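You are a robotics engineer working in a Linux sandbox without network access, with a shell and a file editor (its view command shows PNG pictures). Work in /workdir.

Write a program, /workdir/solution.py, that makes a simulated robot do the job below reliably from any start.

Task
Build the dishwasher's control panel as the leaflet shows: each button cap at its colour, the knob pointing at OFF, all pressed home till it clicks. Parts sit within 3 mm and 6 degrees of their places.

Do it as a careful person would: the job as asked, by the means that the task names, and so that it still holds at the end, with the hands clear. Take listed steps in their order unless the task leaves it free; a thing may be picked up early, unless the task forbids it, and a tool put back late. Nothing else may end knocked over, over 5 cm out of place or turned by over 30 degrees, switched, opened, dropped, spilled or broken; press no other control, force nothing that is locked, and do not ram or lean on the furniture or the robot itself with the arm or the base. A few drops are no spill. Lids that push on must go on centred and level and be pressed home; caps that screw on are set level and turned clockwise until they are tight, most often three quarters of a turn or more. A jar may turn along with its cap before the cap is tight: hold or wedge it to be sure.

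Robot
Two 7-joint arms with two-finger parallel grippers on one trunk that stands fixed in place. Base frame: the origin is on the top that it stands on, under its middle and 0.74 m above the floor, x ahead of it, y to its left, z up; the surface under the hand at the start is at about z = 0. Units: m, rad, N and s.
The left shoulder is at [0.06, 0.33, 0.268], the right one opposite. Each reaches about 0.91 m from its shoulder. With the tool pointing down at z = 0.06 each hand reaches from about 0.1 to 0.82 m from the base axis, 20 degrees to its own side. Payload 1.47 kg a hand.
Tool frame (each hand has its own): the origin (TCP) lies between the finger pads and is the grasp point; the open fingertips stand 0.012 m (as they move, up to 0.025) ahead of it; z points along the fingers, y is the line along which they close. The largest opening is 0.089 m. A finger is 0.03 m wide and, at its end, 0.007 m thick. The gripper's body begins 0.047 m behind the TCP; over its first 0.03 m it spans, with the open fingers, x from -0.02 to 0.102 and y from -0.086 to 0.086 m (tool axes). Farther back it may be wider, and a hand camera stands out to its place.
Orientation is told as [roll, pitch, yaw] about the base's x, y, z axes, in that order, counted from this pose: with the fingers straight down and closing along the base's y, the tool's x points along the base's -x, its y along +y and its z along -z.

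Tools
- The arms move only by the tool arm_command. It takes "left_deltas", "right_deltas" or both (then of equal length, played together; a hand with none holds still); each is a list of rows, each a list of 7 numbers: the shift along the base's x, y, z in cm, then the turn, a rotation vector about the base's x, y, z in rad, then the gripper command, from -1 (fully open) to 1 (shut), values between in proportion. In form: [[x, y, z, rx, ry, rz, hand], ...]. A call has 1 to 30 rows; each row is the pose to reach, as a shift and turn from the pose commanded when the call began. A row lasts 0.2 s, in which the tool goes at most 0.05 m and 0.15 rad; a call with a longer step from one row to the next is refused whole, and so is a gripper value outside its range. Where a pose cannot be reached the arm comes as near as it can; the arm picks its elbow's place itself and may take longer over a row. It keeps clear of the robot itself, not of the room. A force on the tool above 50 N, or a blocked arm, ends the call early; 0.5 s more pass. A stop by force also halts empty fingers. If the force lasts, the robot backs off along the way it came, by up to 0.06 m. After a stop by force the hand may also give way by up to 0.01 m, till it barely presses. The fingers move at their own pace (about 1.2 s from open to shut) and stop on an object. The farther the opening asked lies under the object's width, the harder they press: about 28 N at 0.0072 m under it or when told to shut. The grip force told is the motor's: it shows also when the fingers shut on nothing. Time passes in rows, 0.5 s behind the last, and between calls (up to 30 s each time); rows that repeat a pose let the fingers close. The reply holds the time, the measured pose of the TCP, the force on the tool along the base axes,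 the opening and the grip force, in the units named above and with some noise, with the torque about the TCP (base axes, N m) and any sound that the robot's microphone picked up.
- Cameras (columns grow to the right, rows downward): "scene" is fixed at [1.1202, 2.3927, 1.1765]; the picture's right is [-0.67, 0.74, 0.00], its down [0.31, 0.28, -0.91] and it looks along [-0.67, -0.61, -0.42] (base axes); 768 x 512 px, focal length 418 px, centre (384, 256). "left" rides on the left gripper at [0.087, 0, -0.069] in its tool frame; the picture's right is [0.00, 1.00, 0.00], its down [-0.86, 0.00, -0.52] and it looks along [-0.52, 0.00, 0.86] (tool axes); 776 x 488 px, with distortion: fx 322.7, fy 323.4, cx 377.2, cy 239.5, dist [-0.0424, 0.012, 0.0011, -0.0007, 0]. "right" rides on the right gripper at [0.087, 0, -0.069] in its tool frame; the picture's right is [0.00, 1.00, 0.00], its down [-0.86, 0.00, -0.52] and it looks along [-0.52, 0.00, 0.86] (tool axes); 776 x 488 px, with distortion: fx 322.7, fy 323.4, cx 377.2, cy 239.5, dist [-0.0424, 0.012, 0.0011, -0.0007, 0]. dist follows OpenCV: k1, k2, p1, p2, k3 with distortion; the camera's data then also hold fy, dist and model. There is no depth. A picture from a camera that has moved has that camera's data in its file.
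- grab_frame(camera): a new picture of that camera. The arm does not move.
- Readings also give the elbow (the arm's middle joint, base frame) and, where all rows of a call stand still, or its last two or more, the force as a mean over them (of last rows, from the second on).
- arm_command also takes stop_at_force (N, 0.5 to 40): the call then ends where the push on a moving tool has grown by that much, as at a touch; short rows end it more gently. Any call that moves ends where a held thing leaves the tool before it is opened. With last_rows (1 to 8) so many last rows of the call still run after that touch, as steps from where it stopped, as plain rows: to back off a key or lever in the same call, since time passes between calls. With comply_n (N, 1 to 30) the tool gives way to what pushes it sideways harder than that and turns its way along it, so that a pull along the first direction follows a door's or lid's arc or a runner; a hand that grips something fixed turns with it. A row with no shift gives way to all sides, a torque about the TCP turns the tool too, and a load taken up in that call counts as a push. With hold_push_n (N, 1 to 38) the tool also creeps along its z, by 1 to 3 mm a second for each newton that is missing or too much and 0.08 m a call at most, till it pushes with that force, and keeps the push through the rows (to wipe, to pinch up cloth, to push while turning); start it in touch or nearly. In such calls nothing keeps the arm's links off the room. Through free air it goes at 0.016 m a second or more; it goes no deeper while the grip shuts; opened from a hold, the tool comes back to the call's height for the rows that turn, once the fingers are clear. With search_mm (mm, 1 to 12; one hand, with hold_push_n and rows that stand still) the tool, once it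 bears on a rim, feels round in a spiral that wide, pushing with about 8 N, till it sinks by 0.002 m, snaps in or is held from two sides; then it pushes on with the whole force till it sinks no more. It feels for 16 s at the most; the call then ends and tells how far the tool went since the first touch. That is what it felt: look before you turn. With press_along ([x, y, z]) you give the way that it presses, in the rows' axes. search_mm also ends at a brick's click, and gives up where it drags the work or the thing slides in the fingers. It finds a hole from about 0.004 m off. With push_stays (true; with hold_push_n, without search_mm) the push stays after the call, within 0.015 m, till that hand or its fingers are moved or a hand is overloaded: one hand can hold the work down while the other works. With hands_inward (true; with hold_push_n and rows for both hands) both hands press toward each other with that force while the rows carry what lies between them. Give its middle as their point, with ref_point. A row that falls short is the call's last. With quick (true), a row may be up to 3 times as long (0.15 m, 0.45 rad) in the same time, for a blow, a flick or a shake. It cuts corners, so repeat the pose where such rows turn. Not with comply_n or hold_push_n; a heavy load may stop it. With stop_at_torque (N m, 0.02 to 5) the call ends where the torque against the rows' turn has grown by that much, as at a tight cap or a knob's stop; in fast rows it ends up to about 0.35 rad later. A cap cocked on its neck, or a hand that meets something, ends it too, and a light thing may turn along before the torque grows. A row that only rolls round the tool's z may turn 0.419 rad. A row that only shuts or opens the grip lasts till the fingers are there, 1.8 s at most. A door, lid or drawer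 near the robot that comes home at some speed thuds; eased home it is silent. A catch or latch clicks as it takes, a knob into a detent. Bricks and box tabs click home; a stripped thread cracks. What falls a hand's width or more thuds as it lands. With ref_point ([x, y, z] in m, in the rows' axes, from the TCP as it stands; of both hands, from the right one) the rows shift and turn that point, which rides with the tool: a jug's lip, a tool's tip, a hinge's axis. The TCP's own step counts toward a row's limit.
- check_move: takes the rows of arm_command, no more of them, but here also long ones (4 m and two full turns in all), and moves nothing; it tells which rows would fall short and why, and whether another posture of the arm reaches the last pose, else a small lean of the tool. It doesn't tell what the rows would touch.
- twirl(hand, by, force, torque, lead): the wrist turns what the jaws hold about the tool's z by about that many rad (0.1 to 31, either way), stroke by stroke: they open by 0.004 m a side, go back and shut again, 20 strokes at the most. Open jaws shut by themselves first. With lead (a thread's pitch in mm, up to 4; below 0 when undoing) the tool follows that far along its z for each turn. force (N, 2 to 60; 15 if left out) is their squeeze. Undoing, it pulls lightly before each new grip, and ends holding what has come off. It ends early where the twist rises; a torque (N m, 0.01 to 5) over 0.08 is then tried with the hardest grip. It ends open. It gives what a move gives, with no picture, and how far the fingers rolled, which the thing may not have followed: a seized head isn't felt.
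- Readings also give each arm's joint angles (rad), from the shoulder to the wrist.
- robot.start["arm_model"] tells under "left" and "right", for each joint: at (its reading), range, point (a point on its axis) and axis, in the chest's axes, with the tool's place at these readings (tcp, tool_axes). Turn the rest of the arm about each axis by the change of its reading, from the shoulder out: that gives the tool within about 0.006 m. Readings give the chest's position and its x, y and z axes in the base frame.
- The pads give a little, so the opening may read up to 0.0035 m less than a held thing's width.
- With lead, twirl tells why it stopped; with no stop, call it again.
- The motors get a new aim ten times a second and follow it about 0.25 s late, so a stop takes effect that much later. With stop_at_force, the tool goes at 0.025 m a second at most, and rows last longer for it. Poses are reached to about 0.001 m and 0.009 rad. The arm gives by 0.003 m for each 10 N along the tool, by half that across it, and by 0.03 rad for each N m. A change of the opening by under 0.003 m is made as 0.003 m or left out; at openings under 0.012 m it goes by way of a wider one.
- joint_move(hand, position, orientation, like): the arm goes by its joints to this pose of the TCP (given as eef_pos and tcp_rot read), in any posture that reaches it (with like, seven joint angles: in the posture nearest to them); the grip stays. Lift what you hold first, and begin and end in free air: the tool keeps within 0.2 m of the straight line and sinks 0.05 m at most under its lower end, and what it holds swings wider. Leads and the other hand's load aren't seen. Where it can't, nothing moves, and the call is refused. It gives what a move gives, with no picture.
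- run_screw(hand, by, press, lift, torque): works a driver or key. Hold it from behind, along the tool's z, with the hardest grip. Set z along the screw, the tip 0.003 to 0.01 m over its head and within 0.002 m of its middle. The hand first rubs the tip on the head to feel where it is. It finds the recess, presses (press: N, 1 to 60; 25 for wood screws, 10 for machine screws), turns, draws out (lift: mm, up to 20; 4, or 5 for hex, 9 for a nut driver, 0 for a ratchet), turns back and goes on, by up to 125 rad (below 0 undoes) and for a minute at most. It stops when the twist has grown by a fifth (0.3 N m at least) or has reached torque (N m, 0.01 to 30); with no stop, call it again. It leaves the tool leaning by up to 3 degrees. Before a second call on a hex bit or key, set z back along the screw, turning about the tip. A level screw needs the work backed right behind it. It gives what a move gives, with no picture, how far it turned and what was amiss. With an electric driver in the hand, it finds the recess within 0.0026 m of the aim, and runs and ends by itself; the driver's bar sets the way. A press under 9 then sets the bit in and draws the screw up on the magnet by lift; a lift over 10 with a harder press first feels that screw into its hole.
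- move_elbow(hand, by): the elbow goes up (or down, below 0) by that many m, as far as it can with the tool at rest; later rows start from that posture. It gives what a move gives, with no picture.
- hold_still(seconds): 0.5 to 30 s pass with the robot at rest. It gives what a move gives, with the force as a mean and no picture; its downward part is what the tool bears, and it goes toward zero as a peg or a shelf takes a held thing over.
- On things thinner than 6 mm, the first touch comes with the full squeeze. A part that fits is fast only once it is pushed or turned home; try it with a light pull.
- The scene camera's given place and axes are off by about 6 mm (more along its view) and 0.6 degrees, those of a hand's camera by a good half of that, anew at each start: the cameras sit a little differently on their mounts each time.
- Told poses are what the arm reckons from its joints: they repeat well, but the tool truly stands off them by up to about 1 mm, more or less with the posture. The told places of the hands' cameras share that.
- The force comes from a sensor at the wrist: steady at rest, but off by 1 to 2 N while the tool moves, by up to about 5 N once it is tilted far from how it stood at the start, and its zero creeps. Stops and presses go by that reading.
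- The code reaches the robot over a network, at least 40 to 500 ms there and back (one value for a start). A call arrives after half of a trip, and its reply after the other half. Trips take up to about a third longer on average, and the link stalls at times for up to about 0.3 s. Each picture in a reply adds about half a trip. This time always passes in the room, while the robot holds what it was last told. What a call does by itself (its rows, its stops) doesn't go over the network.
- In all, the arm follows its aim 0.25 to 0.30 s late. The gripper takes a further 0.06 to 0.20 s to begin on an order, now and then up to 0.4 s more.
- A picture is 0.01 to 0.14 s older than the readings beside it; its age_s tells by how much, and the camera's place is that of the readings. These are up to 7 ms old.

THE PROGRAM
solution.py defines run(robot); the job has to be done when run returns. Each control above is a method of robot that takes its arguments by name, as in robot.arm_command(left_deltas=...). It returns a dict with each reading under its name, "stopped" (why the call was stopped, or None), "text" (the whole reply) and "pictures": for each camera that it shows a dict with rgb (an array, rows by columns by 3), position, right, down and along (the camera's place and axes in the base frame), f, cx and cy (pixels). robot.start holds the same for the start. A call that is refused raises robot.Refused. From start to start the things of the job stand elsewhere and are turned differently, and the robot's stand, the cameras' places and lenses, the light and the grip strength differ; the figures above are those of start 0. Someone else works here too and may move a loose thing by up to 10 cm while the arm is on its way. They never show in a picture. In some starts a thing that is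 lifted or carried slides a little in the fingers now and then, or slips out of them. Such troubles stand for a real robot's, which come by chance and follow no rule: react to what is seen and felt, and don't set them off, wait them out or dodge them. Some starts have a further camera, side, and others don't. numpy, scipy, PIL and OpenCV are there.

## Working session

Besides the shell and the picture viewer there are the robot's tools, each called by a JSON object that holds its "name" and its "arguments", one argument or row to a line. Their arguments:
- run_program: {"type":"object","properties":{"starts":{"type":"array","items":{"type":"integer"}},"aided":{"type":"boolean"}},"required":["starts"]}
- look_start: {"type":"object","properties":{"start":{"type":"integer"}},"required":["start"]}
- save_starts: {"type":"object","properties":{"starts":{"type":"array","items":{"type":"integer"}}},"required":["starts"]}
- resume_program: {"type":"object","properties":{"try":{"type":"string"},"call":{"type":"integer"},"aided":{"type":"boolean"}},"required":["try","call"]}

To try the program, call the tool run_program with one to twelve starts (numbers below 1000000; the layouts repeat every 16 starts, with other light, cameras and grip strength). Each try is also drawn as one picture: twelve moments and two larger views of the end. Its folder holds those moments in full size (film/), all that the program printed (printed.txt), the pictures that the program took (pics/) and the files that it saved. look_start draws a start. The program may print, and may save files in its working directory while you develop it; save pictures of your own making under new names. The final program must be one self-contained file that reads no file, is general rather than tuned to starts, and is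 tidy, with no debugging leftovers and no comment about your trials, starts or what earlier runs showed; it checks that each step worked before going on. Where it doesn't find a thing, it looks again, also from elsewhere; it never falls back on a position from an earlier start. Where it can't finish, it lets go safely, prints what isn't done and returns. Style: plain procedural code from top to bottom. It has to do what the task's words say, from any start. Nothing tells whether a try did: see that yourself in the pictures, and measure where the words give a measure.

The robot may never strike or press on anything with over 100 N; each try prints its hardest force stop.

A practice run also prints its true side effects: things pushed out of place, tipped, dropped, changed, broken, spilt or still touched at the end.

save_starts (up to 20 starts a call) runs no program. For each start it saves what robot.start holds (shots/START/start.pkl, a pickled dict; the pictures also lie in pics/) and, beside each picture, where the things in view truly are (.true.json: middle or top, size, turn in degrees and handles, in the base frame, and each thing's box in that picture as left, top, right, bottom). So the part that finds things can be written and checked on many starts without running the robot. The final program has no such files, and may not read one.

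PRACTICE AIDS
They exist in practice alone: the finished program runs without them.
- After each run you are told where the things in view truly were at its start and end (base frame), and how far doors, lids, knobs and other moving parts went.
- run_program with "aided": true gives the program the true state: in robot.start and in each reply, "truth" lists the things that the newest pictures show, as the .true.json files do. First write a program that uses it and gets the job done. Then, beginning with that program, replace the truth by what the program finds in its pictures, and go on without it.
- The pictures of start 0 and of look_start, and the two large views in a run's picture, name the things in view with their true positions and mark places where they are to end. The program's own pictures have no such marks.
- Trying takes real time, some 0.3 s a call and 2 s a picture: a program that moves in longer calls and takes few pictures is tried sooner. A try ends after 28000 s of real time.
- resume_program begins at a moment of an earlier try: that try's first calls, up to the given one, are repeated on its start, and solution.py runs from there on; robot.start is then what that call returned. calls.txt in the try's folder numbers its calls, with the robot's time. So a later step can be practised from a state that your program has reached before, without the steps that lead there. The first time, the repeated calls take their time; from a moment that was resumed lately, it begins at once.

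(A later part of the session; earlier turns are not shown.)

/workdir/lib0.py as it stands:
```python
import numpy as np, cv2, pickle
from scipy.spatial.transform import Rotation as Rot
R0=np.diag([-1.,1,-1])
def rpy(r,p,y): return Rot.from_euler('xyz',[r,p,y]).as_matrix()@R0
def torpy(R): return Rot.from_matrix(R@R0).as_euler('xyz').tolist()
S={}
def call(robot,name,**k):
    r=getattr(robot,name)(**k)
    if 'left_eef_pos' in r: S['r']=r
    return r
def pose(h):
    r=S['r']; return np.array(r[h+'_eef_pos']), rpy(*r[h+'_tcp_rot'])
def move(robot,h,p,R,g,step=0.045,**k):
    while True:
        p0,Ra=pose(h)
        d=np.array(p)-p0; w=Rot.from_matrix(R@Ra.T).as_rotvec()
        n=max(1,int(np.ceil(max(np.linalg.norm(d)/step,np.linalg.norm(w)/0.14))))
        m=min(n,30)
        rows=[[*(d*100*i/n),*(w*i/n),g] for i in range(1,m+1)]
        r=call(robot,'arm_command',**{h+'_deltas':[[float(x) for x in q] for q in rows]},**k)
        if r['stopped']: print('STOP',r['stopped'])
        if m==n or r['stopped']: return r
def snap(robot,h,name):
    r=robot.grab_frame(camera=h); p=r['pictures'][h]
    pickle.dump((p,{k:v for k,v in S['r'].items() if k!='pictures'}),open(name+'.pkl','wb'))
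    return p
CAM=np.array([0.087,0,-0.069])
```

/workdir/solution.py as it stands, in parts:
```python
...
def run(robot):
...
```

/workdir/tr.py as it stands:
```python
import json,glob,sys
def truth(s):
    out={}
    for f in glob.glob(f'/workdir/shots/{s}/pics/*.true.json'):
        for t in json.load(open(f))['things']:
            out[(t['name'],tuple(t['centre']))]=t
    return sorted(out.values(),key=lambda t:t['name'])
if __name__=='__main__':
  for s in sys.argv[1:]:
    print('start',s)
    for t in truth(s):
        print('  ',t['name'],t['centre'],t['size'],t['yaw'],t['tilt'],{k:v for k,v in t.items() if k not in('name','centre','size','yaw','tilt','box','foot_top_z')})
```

{"name": "run_program", "arguments": {
  "starts": [0],
  "aided": true
}}

```text
start 0: the program ran to its end; ended at 36 s after 37 calls; force stops 0; side effects: none; picture: runs/003_start0/film.png
truly, at the start (base frame, m): panel case middle [0.53, 0.185, 0.027], turned 180.0 degrees; circuit board middle [0.53, 0.305, 0.019], turned 180.0 degrees; light guide middle [0.815, 0.24, 0.023], turned 180.0 degrees; button stem middle [0.75, 0.16, 0.026], turned 180.0 degrees; button stem middle [0.795, 0.16, 0.026], turned 180.0 degrees; button stem middle [0.84, 0.16, 0.026], turned 180.0 degrees; dial shaft middle [0.305, 0.16, 0.027], turned 180.0 degrees; relay middle [0.76, 0.31, 0.018], turned 180.0 degrees; relay middle [0.81, 0.31, 0.018], turned 180.0 degrees; buzzer middle [0.76, 0.24, 0.017], turned 180.0 degrees; panel front middle [0.53, 0.055, 0.022], turned 180.0 degrees; red button cap middle [0.263, 0.31, 0.015], turned 180.0 degrees; yellow button cap middle [0.211, 0.31, 0.015], turned 180.0 degrees; green button cap middle [0.315, 0.31, 0.015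], turned 180.0 degrees; programme knob middle [0.28, 0.235, 0.018], turned 180.0 degrees; control panel leaflet middle [0.557, -0.155, 0.133], turned -179.0 degrees
truly, at the end (base frame, m): panel case middle [0.53, 0.185, 0.027], turned 180.0 degrees; circuit board middle [0.53, 0.305, 0.019], turned 180.0 degrees; light guide middle [0.815, 0.24, 0.023], turned 180.0 degrees; button stem middle [0.75, 0.16, 0.026], turned 180.0 degrees; button stem middle [0.795, 0.16, 0.026], turned 180.0 degrees; button stem middle [0.84, 0.16, 0.026], turned 180.0 degrees; dial shaft middle [0.305, 0.16, 0.027], turned 180.0 degrees; relay middle [0.76, 0.31, 0.018], turned 180.0 degrees; relay middle [0.81, 0.31, 0.018], turned 180.0 degrees; buzzer middle [0.76, 0.24, 0.017], turned 180.0 degrees; panel front middle [0.462, 0.05, 0.022], turned -180.0 degrees; red button cap middle [0.263, 0.31, 0.015], turned 180.0 degrees; green button cap middle [0.315, 0.31, 0.015], turned 180.0 degrees; programme knob middle [0.28, 0.235, 0.018], turned 180.0 degrees; control panel board middle [0.53, 0.18, 0.009], turned 180.0 degrees; control panel leaflet middle [0.557, -0.155, 0.133], turned -179.0 degrees
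axes', 'truth', 'pictures']) dict_keys([])
STOP stopped in row 8 (right hand): the arm was blocked (forearm on something outside); the commanded pose is now the measured one
[0.557      0.01056995 0.26115683] [0.5134, 0.0709, 0.2775] [-0.075, -0.403, -1.209] [2.656, -1.857, -0.766, 1.904, -1.576, 2.005, -3.061]
[ 0.43       -0.08943005  0.27115683] [0.5028, 0.0505, 0.2751] [-0.072, -0.408, -1.248] [2.649, -1.819, -0.826, 1.913, -1.538, 1.936, -3.06]
[ 0.557      -0.08943005  0.27115683] [0.503, 0.0492, 0.2755] [-0.075, -0.412, -1.248] [2.674, -1.843, -0.799, 1.913, -1.56, 1.962, -3.06]
[ 0.68       -0.08943005  0.27115683] [0.503, 0.0492, 0.2755] [-0.073, -0.412, -1.248] [2.674, -1.841, -0.799, 1.911, -1.56, 1.962, -3.06]
[ 0.68       -0.04943005  0.18115683] [0.503, 0.0492, 0.2755] [-0.073, -0.412, -1.247] [2.674, -1.841, -0.799, 1.911, -1.56, 1.962, -3.06]
[ 0.557      -0.04943005  0.18115683] [0.503, 0.0493, 0.2755] [-0.073, -0.412, -1.247] [2.674, -1.841, -0.799, 1.911, -1.56, 1.962, -3.06]
[ 0.43       -0.04943005  0.18115683] [0.5005, 0.0458, 0.2713] [-0.07, -0.421, -1.257] [2.702, -1.885, -0.773, 1.929, -1.599, 1.99, -3.063]
[0.32272338 0.3        0.06837152] [0.3238, 0.3002, 0.0682] [-0.002, 0.298, -0.004] [1.625, -1.67, -1.403, 2.559, -1.213, 1.888, -2.039]
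[0.34272338 0.2        0.06837152] [0.3416, 0.2005, 0.0682] [0.002, 0.304, 0.002] [1.991, -1.63, -1.431, 2.429, -1.206, 1.789, -1.808]
[0.48272338 0.305      0.06837152] [0.4821, 0.304, 0.0683] [0.004, 0.302, 0.005] [2.014, -1.578, -1.442, 1.991, -1.285, 1.885, -2.22]
[0.64272338 0.305      0.06837152] [0.643, 0.3057, 0.0686] [-0.007, 0.302, 0.002] [2.499, -1.501, -1.511, 1.192, -1.356, 1.904, -2.55]
[0.64272338 0.185      0.08837152] [0.6432, 0.1855, 0.0885] [0.004, 0.295, 0.0] [2.751, -1.463, -1.518, 1.077, -1.306, 1.894, -2.412]
[0.48272338 0.185      0.08837152] [0.4836, 0.1838, 0.0882] [-0.002, 0.306, -0.003] [2.311, -1.569, -1.408, 1.894, -1.239, 1.862, -2.016]
[0.48272338 0.075      0.07837152] [0.4824, 0.0763, 0.079] [-0.002, 0.295, -0.003] [2.594, -1.56, -1.445, 1.749, -1.257, 1.791, -1.894]
[0.64272338 0.075      0.07837152] [0.6374, 0.0755, 0.078] [0.002, 0.3, -0.003] [3.061, -1.471, -1.557, 0.817, -1.3, 1.869, -2.365]
[0.78700217 0.18       0.09032619] [0.7875, 0.179, 0.0908] [-0.008, -0.396, 0.003] [2.67, -1.421, -1.689, 1.243, -1.67, 1.22, -2.325]
[0.78700217 0.28       0.09032619] [0.7868, 0.2808, 0.0897] [0.0, -0.405, 0.002] [2.447, -1.431, -1.669, 1.354, -1.674, 1.189, -2.435]
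```

```bash
cd /workdir; ls runs/003_start0 runs/003_start0/pics | head -70; head -c 2500 runs/003_start0/printed.txt; cat runs/003_start0/calls.txt | head -12
```

```text
runs/003_start0:
calls.txt
far0.pkl
far1.pkl
film
film.png
leaf0.pkl
leaf1.pkl
leaf2.pkl
leaf3.pkl
leaf4.pkl
leaf5.pkl
leaf6.pkl
part0.pkl
part1.pkl
part2.pkl
part3.pkl
part4.pkl
part5.pkl
part6.pkl
part7.pkl
pics
printed.txt
solution.py

runs/003_start0/pics:
000_left.json
000_left.png
000_right.json
000_right.png
000_scene.json
000_scene.png
005_left.json
005_left.png
007_left.json
007_left.png
009_left.json
009_left.png
011_left.json
011_left.png
013_left.json
013_left.png
016_left.json
016_left.png
018_left.json
018_left.png
022_left.json
022_left.png
024_left.json
024_left.png
026_left.json
026_left.png
029_left.json
029_left.png
031_left.json
031_left.png
033_left.json
033_left.png
036_left.json
036_left.png
038_left.json
038_left.png
040_left.json
040_left.png
043_left.json
043_left.png
clock: 1.4
left_eef_pos: [0.3572, 0.2937, 0.3407]
left_tcp_rot: [0.0, 0.0, -0.002]
left_ft_force: [0.0, -0.1, 0.1]
left_moment: [0.02, 0.01, 0.0]
left_opening: 0.0889
left_grasp_force: 0.1
left_joint angles: [0.808, -0.709, -0.459, 2.25, -0.293, 1.548, -2.688]
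left_elbow: [-0.0302, 0.458, 0.5211]
right_eef_pos: [0.4615, 0.0324, 0.4004]
right_tcp_rot: [0.0, 0.0, 0.0]
right_ft_force: [-0.1, 0.2, 0.0]
right_moment: [-0.01, 0.0, 0.0]
right_opening: 0.0889
right_grasp_force: 0.1
right_joint angles: [0.632, 0.284, 0.134, 1.187, -0.037, 1.674, -2.384]
right_elbow: [0.1621, -0.246, 0.535]
right joints allow a turn about the tool's z of: [5.585, -0.698]
chest position: [-0.0002, 0.0, 0.2681]
chest axes: [[1.0, 0.0, 0.0], [0.0, 1.0, 0.0], [0.0, 0.0, 1.0]] dict_keys(['stopped', 'text', 'clock', 'left_eef_pos', 'left_tcp_rot', 'left_ft_force', 'left_moment', 'left_opening', 'left_grasp_force', 'left_joint angles', 'left_elbow', 'right_eef_pos', 'right_tcp_rot', 'right_ft_force', 'right_moment', 'right_opening', 'right_grasp_force', 'right_joint angles', 'right_elbow', "right joints allow a turn about the tool's z of", 'chest position', 'chest axes', 'truth', 'pictures']) dict_keys([])
STOP stopped in row 8 (right hand): the arm was blocked (forearm on something outside); the commanded pose is now the measured one
[0.557      0.01056995 0.26115683] [0.5134, 0.0709, 0.2775] [-0.075, -0.403, -1.209] [2.656, -1.857, -0.766, 1.904, -1.576, 2.005, -3.061]
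[ 0.43       -0.08943005  0.27115683] [0.5028, 0.0505, 0.2751] [-0.072, -0.408, -1.248] [2.649, -1.819, -0.826, 1.913, -1.538, 1.936, -3.06]
[ 0.557      -0.08943005  0.27115683] [0.503, 0.0492, 0.2755] [-0.075, -0.412, -1.248] [2.674, -1.843, -0.799, 1.913, -1.56, 1.962, -3.06]
[ 0.68       -0.08943005  0.27115683] [0.503, 0.0492, 0.2755] [-0.073, -0.412, -1.248] [2.674, -1.841, -0.799, 1.911, -1.56, 1.962, -3.06]
[ 0.68       -0.04943005  0.18115683] [0.503, 0.0492, 0.2755] [-0.073, -0.412, -1.247] [2.674, -1.841, -0.799, 1.911, -1.56, 1.962, -3.06]
[ 0.557      -0.04943005  0.18115683] [0.503, 0.0493, 0.2755] [-0.073, -0.412, -1.247] [2.674, -1.841, -0.799, 1.911, -1.56, 1.962, -3.06]
[ 0.43       -0.04943005  0.18115683] [0.5005, 0.0458, 0.2713] [-0.07, -0.421, -1.257] [2.702, -1.885, -0.773, 1.929, -1.599, 1.99, -3.063]
[0.32272338 0.3        0.06837152] [0.3238, 0.3002, 0.0682] [-0.002, 0.298, -0.004] [1.625, -1.67, -1.403, 2.559, -1.213, 1.888, -2.039]
[0.34272338 0.2        0.06837152] [0.3416, 0.2005, 0.0682] [0.01 1.4 s arm_command
2 4.2 s arm_command
3 7.0 s arm_command
4 7.2 s grab_frame
5 8.0 s arm_command
6 8.1 s grab_frame
7 9.0 s arm_command
8 9.2 s grab_frame
9 10.1 s arm_command
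10 10.2 s grab_frame
11 11.1 s arm_command
12 11.2 s grab_frame
```

View /workdir/runs/003_start0/film.png

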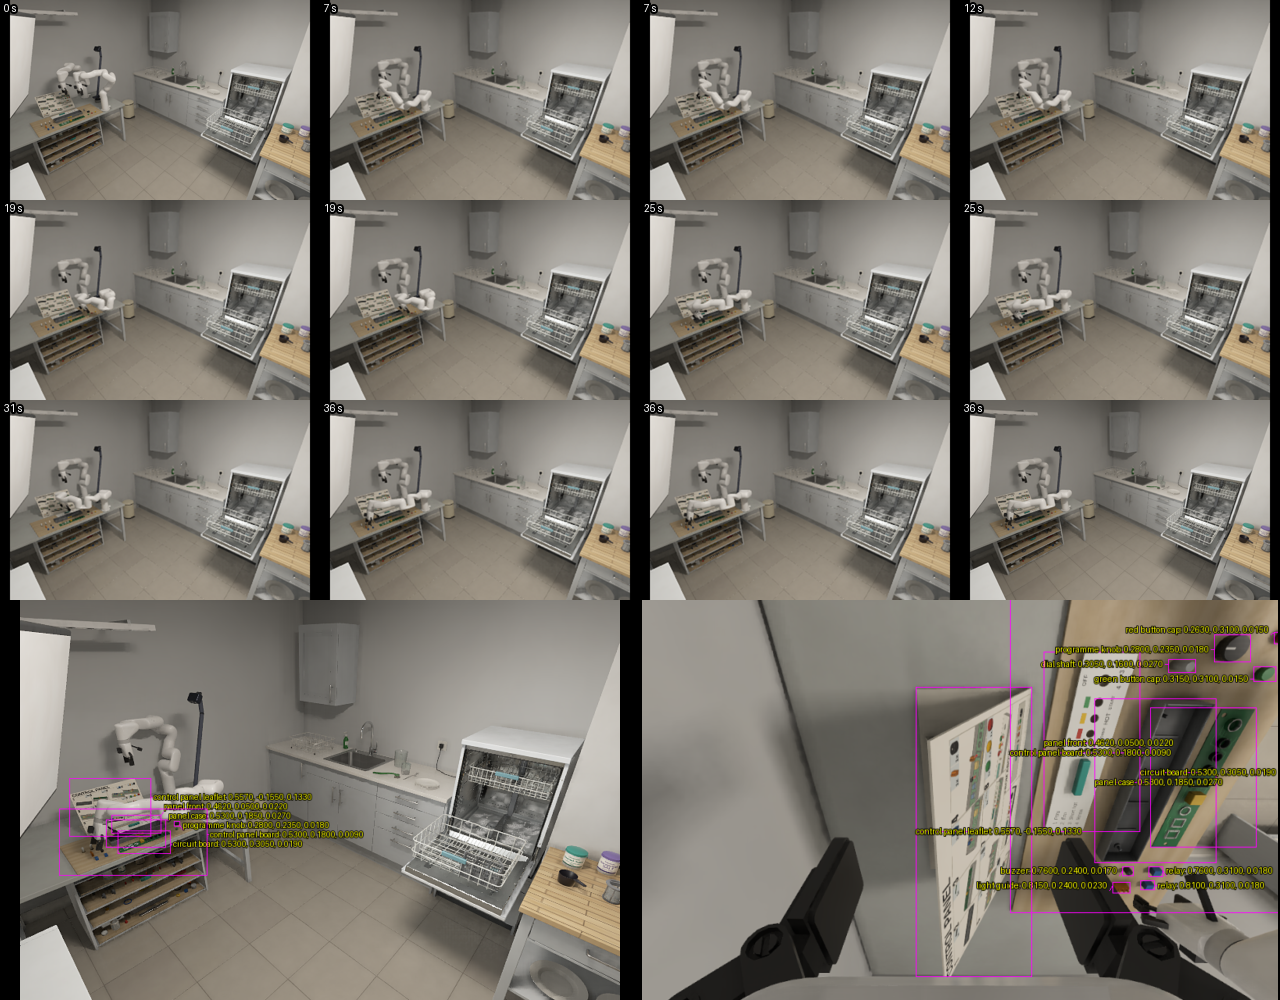

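```bash
cd /workdir; python3 - <<'E'
import pickle,cv2,numpy as np
p,_=pickle.load(open('runs/003_start0/leaf0.pkl','rb'))
im=p['rgb'][::-1,::-1]
cv2.imwrite('pics/m.png',cv2.resize(im[...,::-1],None,fx=2,fy=2,interpolation=cv2.INTER_CUBIC))
ims=[pickle.load(open(f'runs/003_start0/{n}.pkl','rb'))[0]['rgb'] for n in ['part0','part1','part2','part3','part4','part5']]
W=np.vstack([np.hstack(ims[i:i+2]) for i in (0,2,4)])
cv2.imwrite('pics/m2.png',W[...,::-1])
E
```

```text
(no output)
```

View /workdir/pics/m.png

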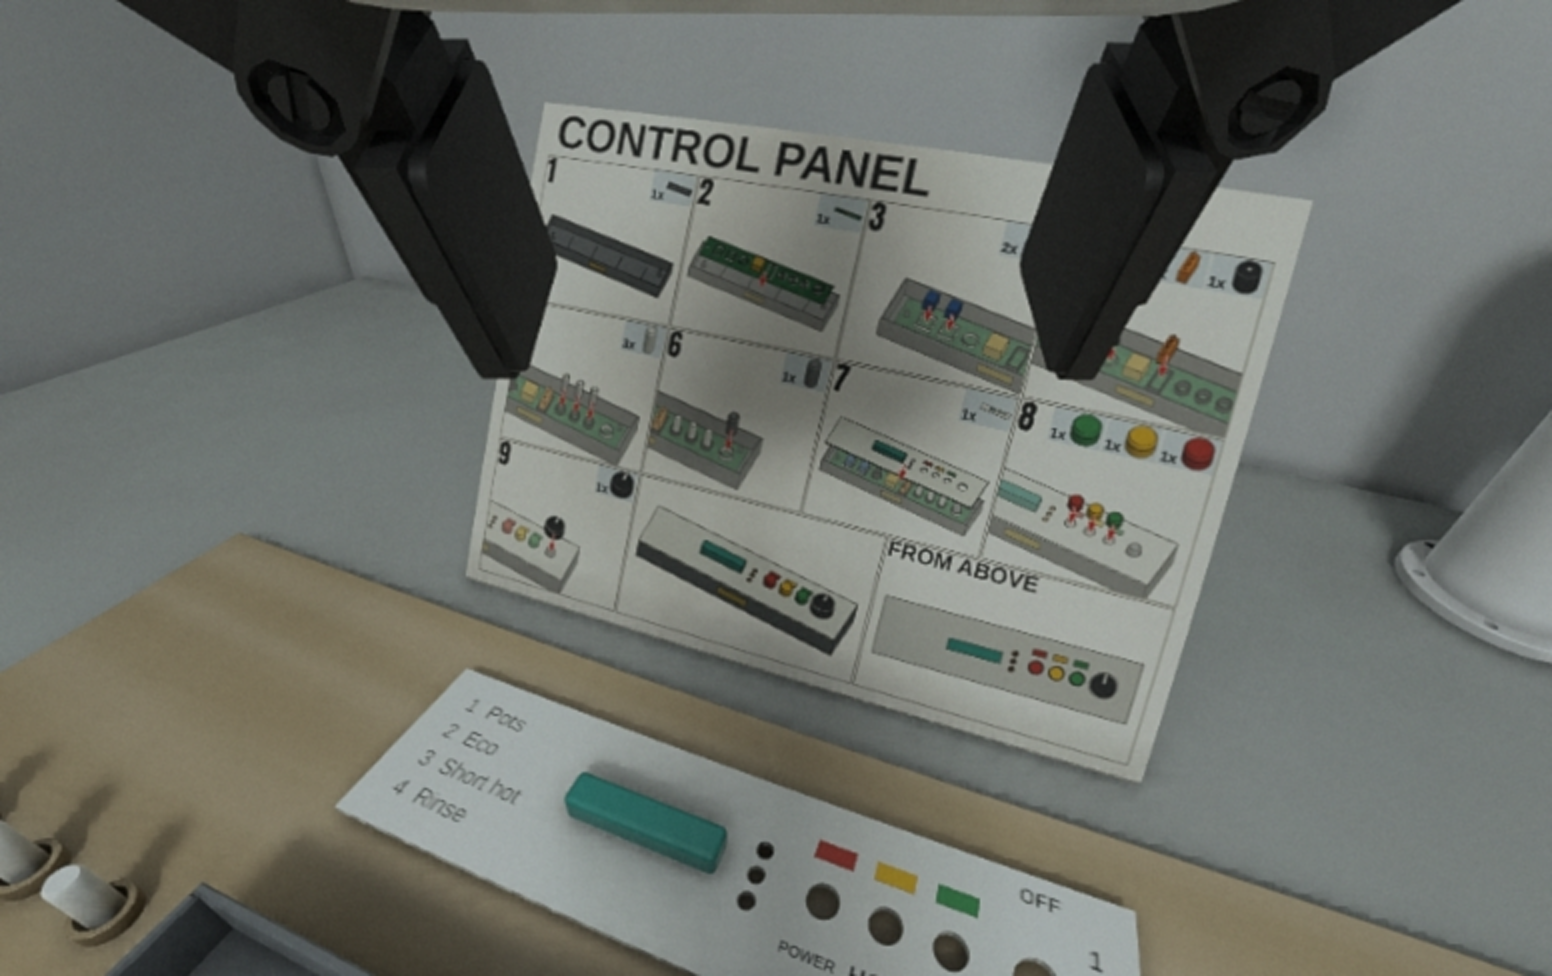

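View /workdir/pics/m2.png

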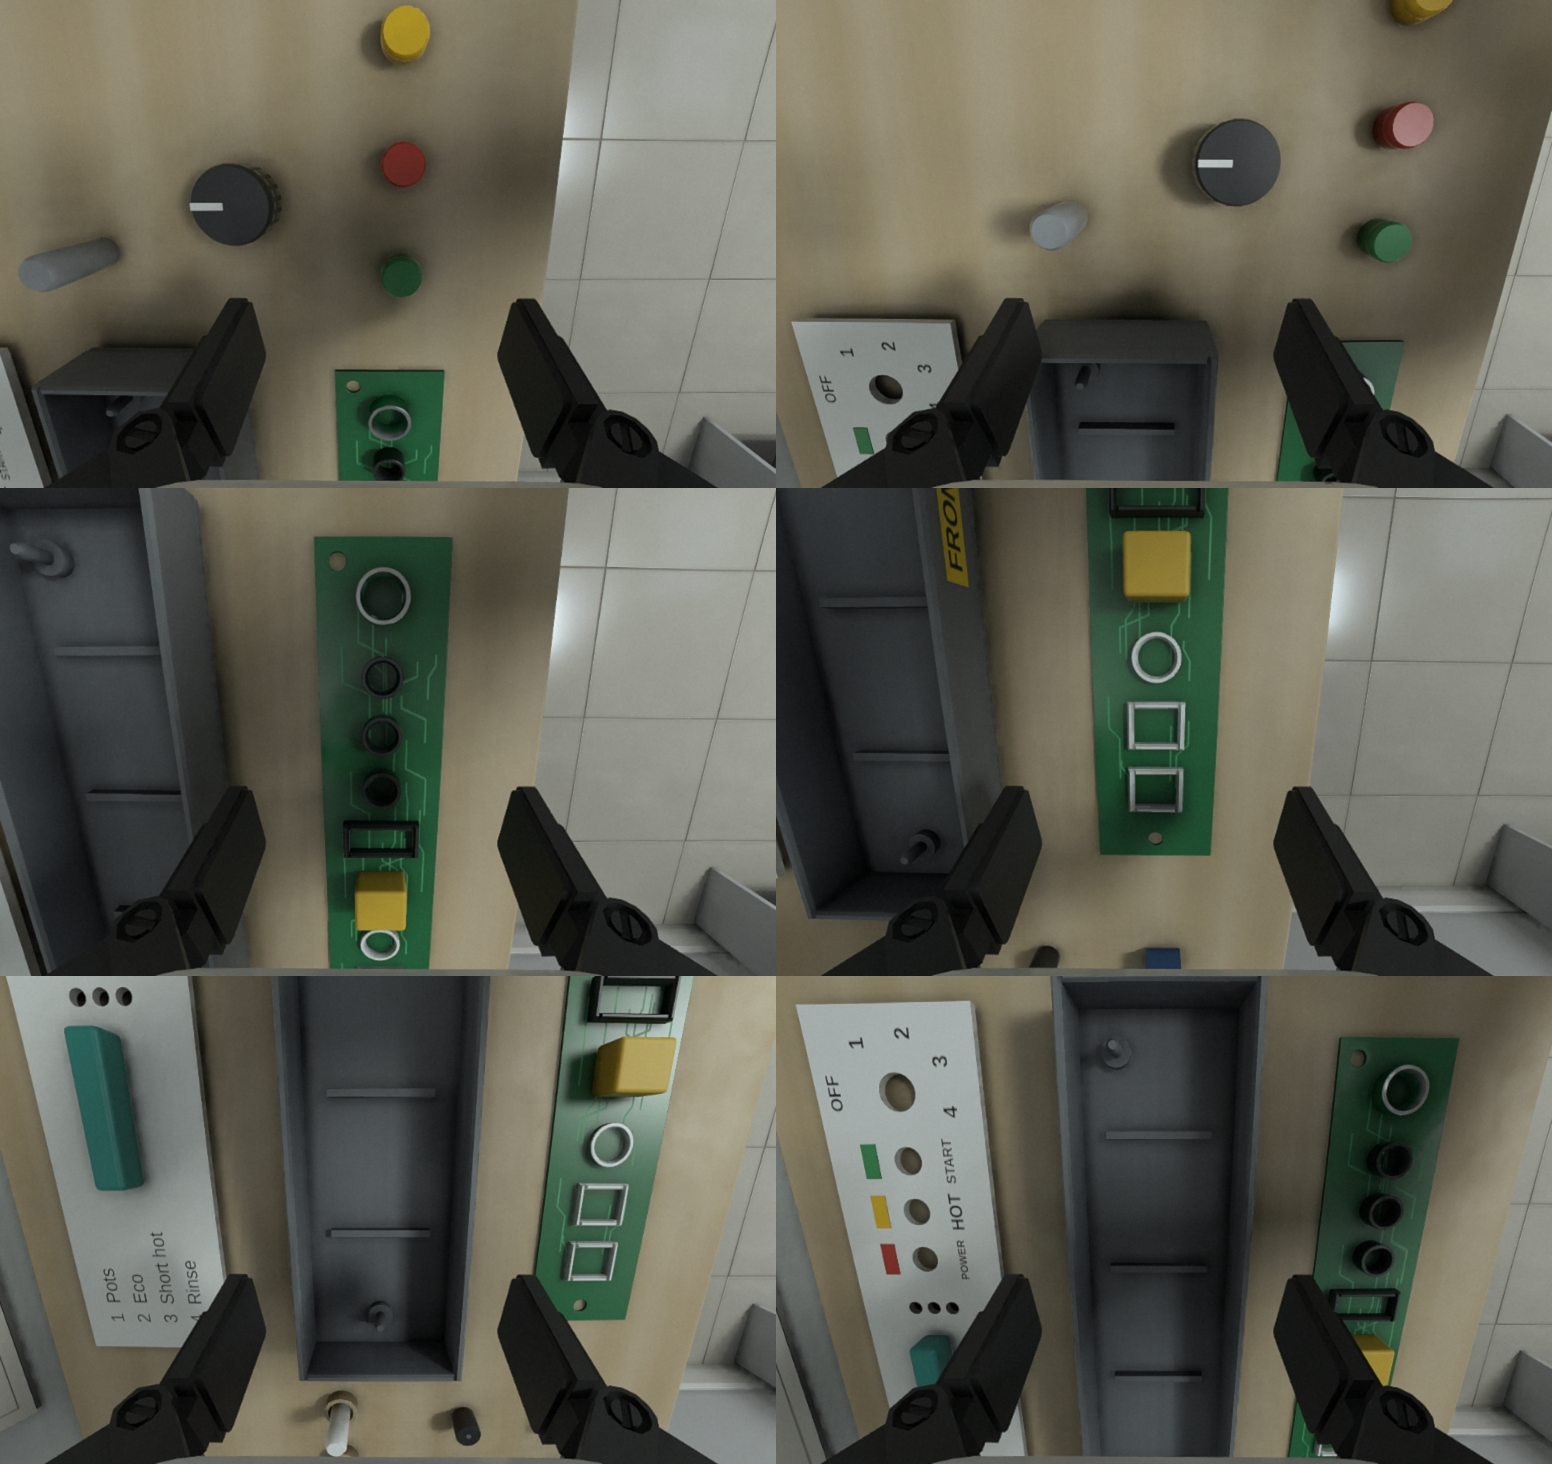

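```bash
cd /workdir; python3 - <<'E'
import pickle,cv2,numpy as np
ims=[pickle.load(open(f'runs/003_start0/{n}.pkl','rb'))[0]['rgb'] for n in ['far0','far1','part6','part7']]
W=np.vstack([np.hstack(ims[i:i+2]) for i in (0,2)])
cv2.imwrite('pics/m2.png',W[...,::-1])
E
```

```text
(no output)
```

View /workdir/pics/m2.png

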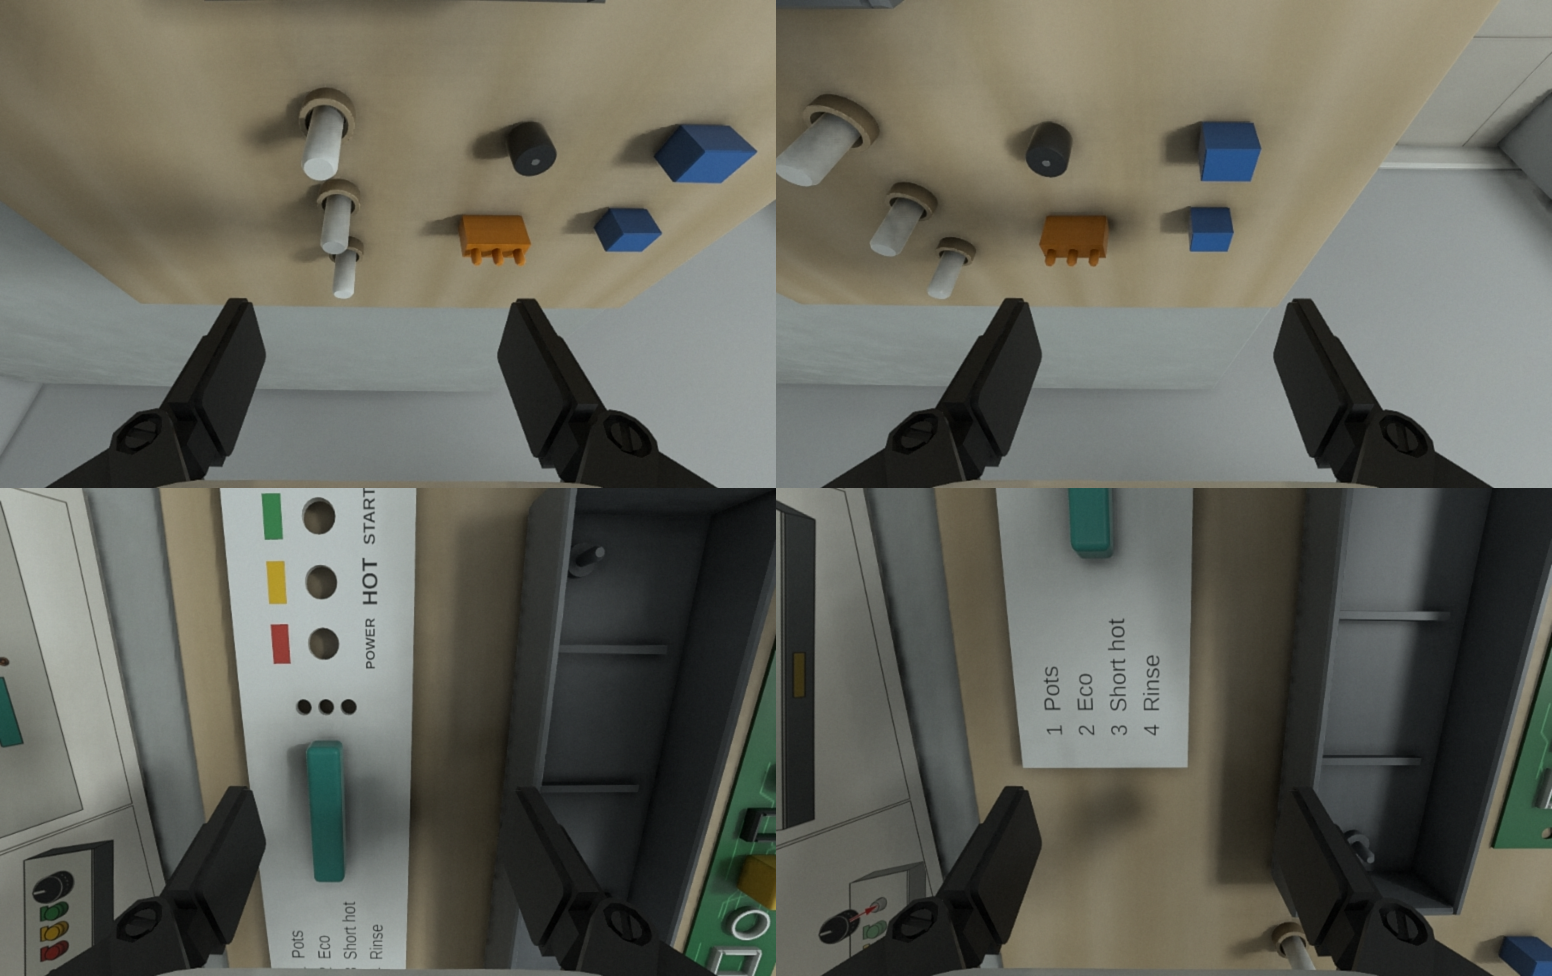

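```bash
cd /workdir
cat > kin.py <<'E'
import numpy as np, pickle
from scipy.spatial.transform import Rotation as Rot
from scipy.optimize import least_squares
st=pickle.load(open('/workdir/shots/0/start.pkl','rb'))
def fk(q,h='left',st=st,pts=False):
    m=st['arm_model'][h]; R=np.eye(3); t=np.zeros(3); P=[]
    for qi,a,p,ax in zip(q,m['at'],m['point'],m['axis']):
        p=np.array(p); P.append(R@p+t)
        Q=Rot.from_rotvec(np.array(ax)/np.linalg.norm(ax)*(qi-a)).as_matrix()
        t=t+R@(p-Q@p); R=R@Q
    c=np.array(st['chest position'])
    if pts: return np.array(P)+c
    return R@np.array(m['tcp'])+t+c, R@np.array(m['tool_axes']).T
def ik(p,R,q0,h='left'):
    def f(q):
        a,B=fk(q,h); return np.r_[a-p,0.3*Rot.from_matrix(B@R.T).as_rotvec(),0.003*q[2]]
    rg=np.array(st['arm_model'][h]['range'])
    s=least_squares(f,q0,bounds=(rg[:,0],rg[:,1])); return s.x,np.linalg.norm(s.fun[:6])
def tool(yaw,lean):
    return Rot.from_euler('z',yaw).as_matrix()@Rot.from_euler('y',-lean).as_matrix()@np.diag([1.,-1,-1])
if __name__=='__main__':
    np.set_printoptions(precision=3,suppress=True)
    print(st['arm_model']['left']['tool_axes'], fk(st['left_joint angles']))
    for p,l in [((0.5,0.2,0.25),0),((0.5,0.2,0.25),0.5),((.53,.185,.05),0),((.53,.185,.05),.5),((.211,.31,.035),0),((.211,.31,.035),0.3),((.211,.31,.1),0),((.211,.31,.1),0.5),((.263,.31,.035),0),((.305,.16,.05),0),((.75,.16,.05),0),((.75,.16,.05),0.2),((.84,.16,.05),0.3),((.84,.16,.05),0.4),((.84,.16,.05),0.5),((.84,.16,.1),0.5),((.81,.31,.035),0.2),((.81,.31,.035),0.3),((.815,.24,.04),.3),((.9,.31,.035),0.7)]:
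        q,e=ik(np.array(p),tool(0,l),[0.3,-0.3,0,1.8,0,1.4,0.3]); print(p,l,q,round(e,4),fk(q,pts=True)[3])
    q,e=ik(np.array([.44,-.22,.43]),Rot.from_euler('z',-0.45).as_matrix()@np.diag([-1.,1,-1]),st['right_joint angles'],'right'); print(q,e,fk(q,'right',pts=True))
    r=pickle.load(open('runs/003_start0/leaf0.pkl','rb'))[1]; print(r['right_eef_pos'],r['right_elbow'],r['right_joint angles'],fk(r['right_joint angles'],'right',pts=True))
E
python3 kin.py
```

```text
[[-1.0, 0.0023, -0.0003], [0.0023, 1.0, 0.0006], [0.0003, 0.0006, -1.0]] (array([0.357, 0.294, 0.341]), array([[-1.   ,  0.001, -0.001],
       [ 0.001,  1.   , -0.001],
       [ 0.001, -0.001, -1.   ]]))
(0.5, 0.2, 0.25) 0 [ 0.287 -0.049 -0.     2.033  0.     1.158  0.287] 0.0 [0.096 0.319 0.563]
(0.5, 0.2, 0.25) 0.5 [ 0.326 -0.338  0.     2.499 -0.312  0.524  0.56 ] 0.0 [0.015 0.345 0.562]
(0.53, 0.185, 0.05) 0 [0.299 0.349 0.    2.154 0.    0.639 0.299] 0.0 [0.203 0.286 0.526]
(0.53, 0.185, 0.05) 0.5 [ 0.191  0.288 -0.     2.355 -1.505  0.091  1.673] 0.0 [0.191 0.305 0.534]
(0.211, 0.31, 0.035) 0 [ 0.91  -2.025 -1.598  3.159 -1.56   2.05   0.943] 0.0163 [-0.06   0.57   0.138]
(0.211, 0.31, 0.035) 0.3 [-0.298 -0.509  0.118  3.138 -2.654 -0.241  2.496] 0.0 [-0.031  0.296  0.549]
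(0.211, 0.31, 0.1) 0 [ 0.844 -1.72  -0.95   3.159 -0.948  1.71   0.858] 0.0002 [-0.104  0.578  0.255]
(0.211, 0.31, 0.1) 0.5 [ 1.817 -2.025 -0.554  3.159 -0.993  2.203  1.63 ] 0.0797 [0.156 0.598 0.18 ]
(0.263, 0.31, 0.035) 0 [ 0.369 -0.543 -0.468  3.159 -0.481  0.529  0.384] 0.0003 [-0.036  0.392  0.543]
(0.305, 0.16, 0.05) 0 [ 0.606 -0.189  0.     2.855  0.     0.476  0.606] 0.0 [0.057 0.332 0.566]
(0.75, 0.16, 0.05) 0 [0.242 1.126 0.    0.81  0.    1.206 0.241] 0.0 [0.339 0.261 0.347]
(0.75, 0.16, 0.05) 0.2 [ 0.253  0.904 -0.     1.271 -0.071  0.775  0.299] 0.0 [0.314 0.264 0.408]
(0.84, 0.16, 0.05) 0.3 [ 0.241  1.402 -0.048  0.4   -0.027  1.04   0.25 ] 0.0046 [0.349 0.261 0.266]
(0.84, 0.16, 0.05) 0.4 [ 0.233  1.197 -0.     0.818 -0.133  0.741  0.314] 0.0 [0.344 0.263 0.326]
(0.84, 0.16, 0.05) 0.5 [ 0.23   1.111 -0.     1.026 -0.22   0.526  0.394] 0.0 [0.338 0.265 0.351]
(0.84, 0.16, 0.1) 0.5 [ 0.233  1.024 -0.     1.037 -0.197  0.601  0.369] 0.0 [0.33  0.266 0.376]
(0.81, 0.31, 0.035) 0.2 [ 0.028  1.12  -0.     0.924 -0.007  0.899  0.032] 0.0 [0.346 0.322 0.349]
(0.81, 0.31, 0.035) 0.3 [ 0.028  1.024 -0.     1.141 -0.013  0.677  0.037] 0.0 [0.337 0.322 0.376]
(0.815, 0.24, 0.04) 0.3 [ 0.127  1.067 -0.     1.045 -0.056  0.733  0.162] 0.0 [0.34  0.294 0.364]
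(0.9, 0.31, 0.035) 0.7 [ 0.024  1.281 -0.     0.882 -0.055  0.28   0.07 ] 0.0 [0.356 0.323 0.302]
[ 0.281 -0.222 -0.     1.693 -0.     1.671 -2.41 ] 1.797100253600941e-09 [[ 0.06  -0.33   0.268]
 [ 0.06  -0.33   0.268]
 [-0.002 -0.348  0.554]
 [ 0.047 -0.334  0.566]
 [ 0.367 -0.241  0.677]
 [ 0.367 -0.241  0.677]
 [ 0.44  -0.22   0.58 ]]
[0.3626, -0.193, 0.3978] [-0.0201, -0.356, 0.554] [0.346, -0.463, 0.058, 1.993, 0.024, 1.609, -2.749] [[ 0.06  -0.33   0.268]
 [ 0.06  -0.33   0.268]
 [-0.063 -0.374  0.53 ]
 [-0.02  -0.356  0.554]
 [ 0.291 -0.222  0.645]
 [ 0.291 -0.222  0.645]
 [ 0.362 -0.193  0.548]]
```

```bash
cd /workdir; python3 - <<'E'
from kin import *
np.set_printoptions(precision=2,suppress=True)
for p in [(.211,.31,.035),(.211,.31,.09),(.263,.31,.035),(.263,.31,.09),(.28,.235,.04),(.28,.235,.1),(.315,.31,.09)]:
  for l in [0,-.1,-.2,-.3,-.4]:
    q,e=ik(np.array(p),tool(0,l),[0.3,-0.3,0,2.6,0,1.,0.3]); print(p,l,q,round(e,4))
for p in [(.45,.185,.06),(.5,.185,.06),(.5,.185,.12),(.66,.185,.05)]:
  for l in [.3,.4,.45]:
    q,e=ik(np.array(p),tool(0,l),[0.3,-0.3,0,2.6,0,1.,0.3]); print(p,l,q,round(e,4))
for p,y in [([.577,-.142,.52],-0.35),([.55,-.16,.5],-0.35),([.6,-.17,.5],-0.35)]:
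  q,e=ik(np.array(p),Rot.from_euler('z',y).as_matrix()@np.diag([-1.,1,-1]),st['right_joint angles'],'right'); print(q,e,fk(q,'right',pts=True)[3:5].ravel())
E
```

```text
(0.211, 0.31, 0.035) 0 [ 0.91 -2.02 -1.6   3.16 -1.56  2.05  0.94] 0.0163
(0.211, 0.31, 0.035) -0.1 [ 0.86 -1.4  -1.35  3.16 -1.28  1.46  0.86] 0.0005
(0.211, 0.31, 0.035) -0.2 [ 0.47 -0.65 -0.57  3.16 -0.46  0.82  0.39] 0.0004
(0.211, 0.31, 0.035) -0.3 [ 0.1  -0.46 -0.    3.09  0.04  0.81  0.07] 0.0
(0.211, 0.31, 0.035) -0.4 [ 0.09 -0.33 -0.    3.    0.05  0.87  0.05] 0.0
(0.211, 0.31, 0.09) 0 [ 0.93 -1.9  -1.11  3.16 -1.1   1.89  0.95] 0.0002
(0.211, 0.31, 0.09) -0.1 [ 0.52 -1.17 -0.6   3.16 -0.55  1.24  0.51] 0.0003
(0.211, 0.31, 0.09) -0.2 [ 0.1  -0.87 -0.    3.11  0.02  1.11  0.09] 0.0
(0.211, 0.31, 0.09) -0.3 [ 0.09 -0.71 -0.    3.03  0.03  1.12  0.08] 0.0
(0.211, 0.31, 0.09) -0.4 [ 0.09 -0.57 -0.    2.95  0.04  1.15  0.06] 0.0
(0.263, 0.31, 0.035) 0 [ 0.37 -0.54 -0.47  3.16 -0.48  0.53  0.38] 0.0003
(0.263, 0.31, 0.035) -0.1 [ 0.09 -0.43 -0.    3.09  0.02  0.58  0.08] 0.0
(0.263, 0.31, 0.035) -0.2 [ 0.09 -0.33 -0.    3.    0.03  0.67  0.06] 0.0
(0.263, 0.31, 0.035) -0.3 [ 0.08 -0.24 -0.    2.92  0.03  0.76  0.05] 0.0
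(0.263, 0.31, 0.035) -0.4 [ 0.07 -0.14 -0.    2.83  0.04  0.85  0.04] 0.0
(0.263, 0.31, 0.09) 0 [ 0.1  -0.83 -0.    3.12  0.    0.85  0.1 ] 0.0
(0.263, 0.31, 0.09) -0.1 [ 0.09 -0.69 -0.    3.04  0.01  0.89  0.08] 0.0
(0.263, 0.31, 0.09) -0.2 [ 0.08 -0.56 -0.    2.95  0.02  0.95  0.07] 0.0
(0.263, 0.31, 0.09) -0.3 [ 0.08 -0.45 -0.    2.87  0.03  1.02  0.06] 0.0
(0.263, 0.31, 0.09) -0.4 [ 0.07 -0.34 -0.    2.79  0.03  1.09  0.05] 0.0
(0.28, 0.235, 0.04) 0 [ 0.41 -0.37  0.    3.05  0.    0.46  0.41] 0.0
(0.28, 0.235, 0.04) -0.1 [ 0.39 -0.3   0.    2.97  0.07  0.56  0.33] 0.0
(0.28, 0.235, 0.04) -0.2 [ 0.36 -0.23  0.    2.89  0.11  0.67  0.27] 0.0
(0.28, 0.235, 0.04) -0.3 [ 0.34 -0.15  0.    2.81  0.14  0.77  0.22] 0.0
(0.28, 0.235, 0.04) -0.4 [ 0.32 -0.07 -0.    2.73  0.16  0.87  0.19] 0.0
(0.28, 0.235, 0.1) 0 [ 0.41 -0.64  0.    3.    0.    0.78  0.41] 0.0
(0.28, 0.235, 0.1) -0.1 [ 0.38 -0.54  0.    2.92  0.05  0.86  0.35] 0.0
(0.28, 0.235, 0.1) -0.2 [ 0.35 -0.44  0.    2.84  0.09  0.94  0.3 ] 0.0
(0.28, 0.235, 0.1) -0.3 [ 0.33 -0.35  0.    2.76  0.11  1.02  0.26] 0.0
(0.28, 0.235, 0.1) -0.4 [ 0.31 -0.25  0.    2.68  0.13  1.1   0.22] 0.0
(0.315, 0.31, 0.09) 0 [ 0.08 -0.52 -0.    2.96  0.    0.7   0.08] 0.0
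(0.315, 0.31, 0.09) -0.1 [ 0.07 -0.43 -0.    2.87  0.01  0.8   0.07] 0.0
(0.315, 0.31, 0.09) -0.2 [ 0.07 -0.34 -0.    2.79  0.02  0.89  0.06] 0.0
(0.315, 0.31, 0.09) -0.3 [ 0.06 -0.24 -0.    2.7   0.02  0.98  0.05] 0.0
(0.315, 0.31, 0.09) -0.4 [ 0.06 -0.15 -0.    2.62  0.03  1.08  0.04] 0.0
(0.45, 0.185, 0.06) 0.3 [ 0.32  0.05  0.    2.65 -0.55  0.18  0.84] 0.0
(0.45, 0.185, 0.06) 0.4 [ 0.25  0.06 -0.    2.64 -1.1   0.11  1.33] 0.0
(0.45, 0.185, 0.06) 0.45 [ 0.24  0.07  0.    2.61 -1.4   0.1   1.61] 0.0
(0.5, 0.185, 0.06) 0.3 [ 0.3   0.17 -0.    2.5  -0.44  0.21  0.71] 0.0
(0.5, 0.185, 0.06) 0.4 [ 0.24  0.17 -0.    2.51 -0.92  0.11  1.14] 0.0
(0.5, 0.185, 0.06) 0.45 [ 0.21  0.18 -0.    2.49 -1.23  0.1   1.42] 0.0
(0.5, 0.185, 0.12) 0.3 [ 0.33  0.    0.    2.49 -0.26  0.38  0.56] 0.0
(0.5, 0.185, 0.12) 0.4 [ 0.31 -0.02  0.    2.55 -0.48  0.26  0.75] 0.0
(0.5, 0.185, 0.12) 0.45 [ 0.29 -0.02  0.    2.57 -0.66  0.2   0.9 ] 0.0
(0.66, 0.185, 0.05) 0.3 [ 0.24  0.57 -0.    1.91 -0.19  0.38  0.41] 0.0
(0.66, 0.185, 0.05) 0.4 [ 0.23  0.55 -0.    1.98 -0.39  0.23  0.59] 0.0
(0.66, 0.185, 0.05) 0.45 [ 0.21  0.55 -0.    2.   -0.56  0.17  0.74] 0.0
[ 0.35  0.57  0.01  0.4  -0.    2.11 -2.44] 0.03134895994926094 [ 0.25 -0.26  0.49  0.48 -0.18  0.74]
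[ 0.33  0.57  0.    0.4  -0.    2.17 -2.46] 0.0026307096833413763 [ 0.25 -0.26  0.49  0.48 -0.19  0.74]
[ 0.29  0.61  0.01  0.4  -0.    2.08 -2.5 ] 0.02715281892103024 [ 0.26 -0.27  0.48  0.5  -0.2   0.73]
```

```bash
cd /workdir; cat >> lib0.py <<'E'
def tool(yaw,lean):
    return Rot.from_euler('z',yaw).as_matrix()@Rot.from_euler('y',-lean).as_matrix()@np.diag([1.,-1,-1])
def setup(robot):
    S['r']=robot.start
    p,R=pose('right')
    move(robot,'right',[p[0],p[1],0.40],R,-1)
    r=move(robot,'right',[0.53,-0.14,0.47],rpy(0,0,-0.35),-1)
    print('right',r['right_eef_pos'],r['right_elbow'])
    r=call(robot,'joint_move',hand='left',position=[0.45,0.25,0.27],orientation=torpy(tool(0,0.3)),like=[0.2,-0.3,0,2.3,0,0.9,0.2])
    print(r['text'][:200],r['left_joint angles'],r['clock'])
def rep(t=''):
    r=S['r']; print(t,r['clock'],r['left_eef_pos'],r['left_tcp_rot'],np.round(r['left_joint angles'],2).tolist(),r['left_ft_force'],r['left_opening'],r['left_grasp_force'],r['stopped'] or '')
E
cat lib0.py > solution.py; cat >> solution.py <<'E'
def run(robot):
    setup(robot)
    n=[0]
    def look(c,yaw,lean,g=-1):
        R=tool(yaw,lean); t=np.array(c)-R@CAM
        move(robot,'left',t,R,g); call(robot,'hold_still',seconds=0.5); rep('%d %s'%(n[0],np.round(t,4)))
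        snap(robot,'left','v%02d'%n[0]); n[0]+=1
    look((0.5,0.2,0.38),0,0.5)
    for x in (0.4,0.5,0.6,0.7):
        look((x,0.305,0.19),0,0.4)
    look((0.8,0.28,0.19),0,0.45);look((0.85,0.22,0.19),0,0.45);look((0.8,0.16,0.19),0,0.45);look((0.86,0.16,0.19),0,0.6)
    for x in (0.7,0.6,0.5,0.4):
        look((x,0.185,0.19),0,0.4)
    for x in (0.42,0.52,0.62,0.72):
        look((x,0.07,0.19),0,0.3)
    for x in (0.66,0.54,0.42):
        look((x,0.12,0.17),0.0,0.0)
    for c,y in [((0.5,0.38,0.16),1.2),((0.62,0.38,0.16),1.2),((0.5,0.27,0.16),1.5),((0.65,0.27,0.16),1.5),((0.5,0.17,0.16),1.5),((0.5,0.22,0.16),-1.2),((0.62,0.22,0.16),-1.2),((0.42,0.1,0.16),-1.2),((0.62,0.1,0.16),-1.2)]:
        look(c,y,0)
    look((0.4,0.16,0.16),0,0);look((0.38,0.235,0.15),0,0);look((0.38,0.31,0.15),0,-0.1);look((0.33,0.31,0.13),0,-0.3);look((0.33,0.33,0.16),1.0,0);look((0.33,0.12,0.16),-1.0,0)
    R=tool(0,0); t=np.array([0.4,0.27,0.12])
    move(robot,'left',t,R,-1); rep('home')
    for g in (-0.5,0,0.2,0.4,0.55,0.7,1):
        call(robot,'arm_command',left_deltas=[[0,0,0,0,0,0,g]]); rep('g %s'%g); snap(robot,'left','g%02d'%int(g*10+10))
    for d in [(0.02,0,0),(0.02,0,0),(0.05,0,0),(-0.05,0,0),(0,0.02,0),(0,0.05,0),(0,-0.05,0),(0,0,0.05),(0,0,-0.05),(0,0,0),(0,0,0)]:
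        call(robot,'arm_command',left_deltas=[[*d,0,0,0,1]]); rep('d %s'%(d,))
    for d in [0.002,0.002,-0.002,-0.002,0.005,-0.005]:
        call(robot,'arm_command',left_deltas=[[0,0,0,0,0,d,1]]); rep('yaw %s'%(d,))
    for l in (0,0.2,0.4,-0.3):
        move(robot,'left',[0.25 if l<0 else 0.33,0.08,0.06],tool(0,l),1); rep('pre')
        r=call(robot,'arm_command',left_deltas=[[0,0,-0.4*i,0,0,0,1] for i in range(1,11)],stop_at_force=3); rep('touch %s'%l)
        call(robot,'hold_still',seconds=0.6); rep()
        call(robot,'arm_command',left_deltas=[[0,0,3,0,0,0,1]])
    print(r['text'])
E
```

```text
(no output)
```

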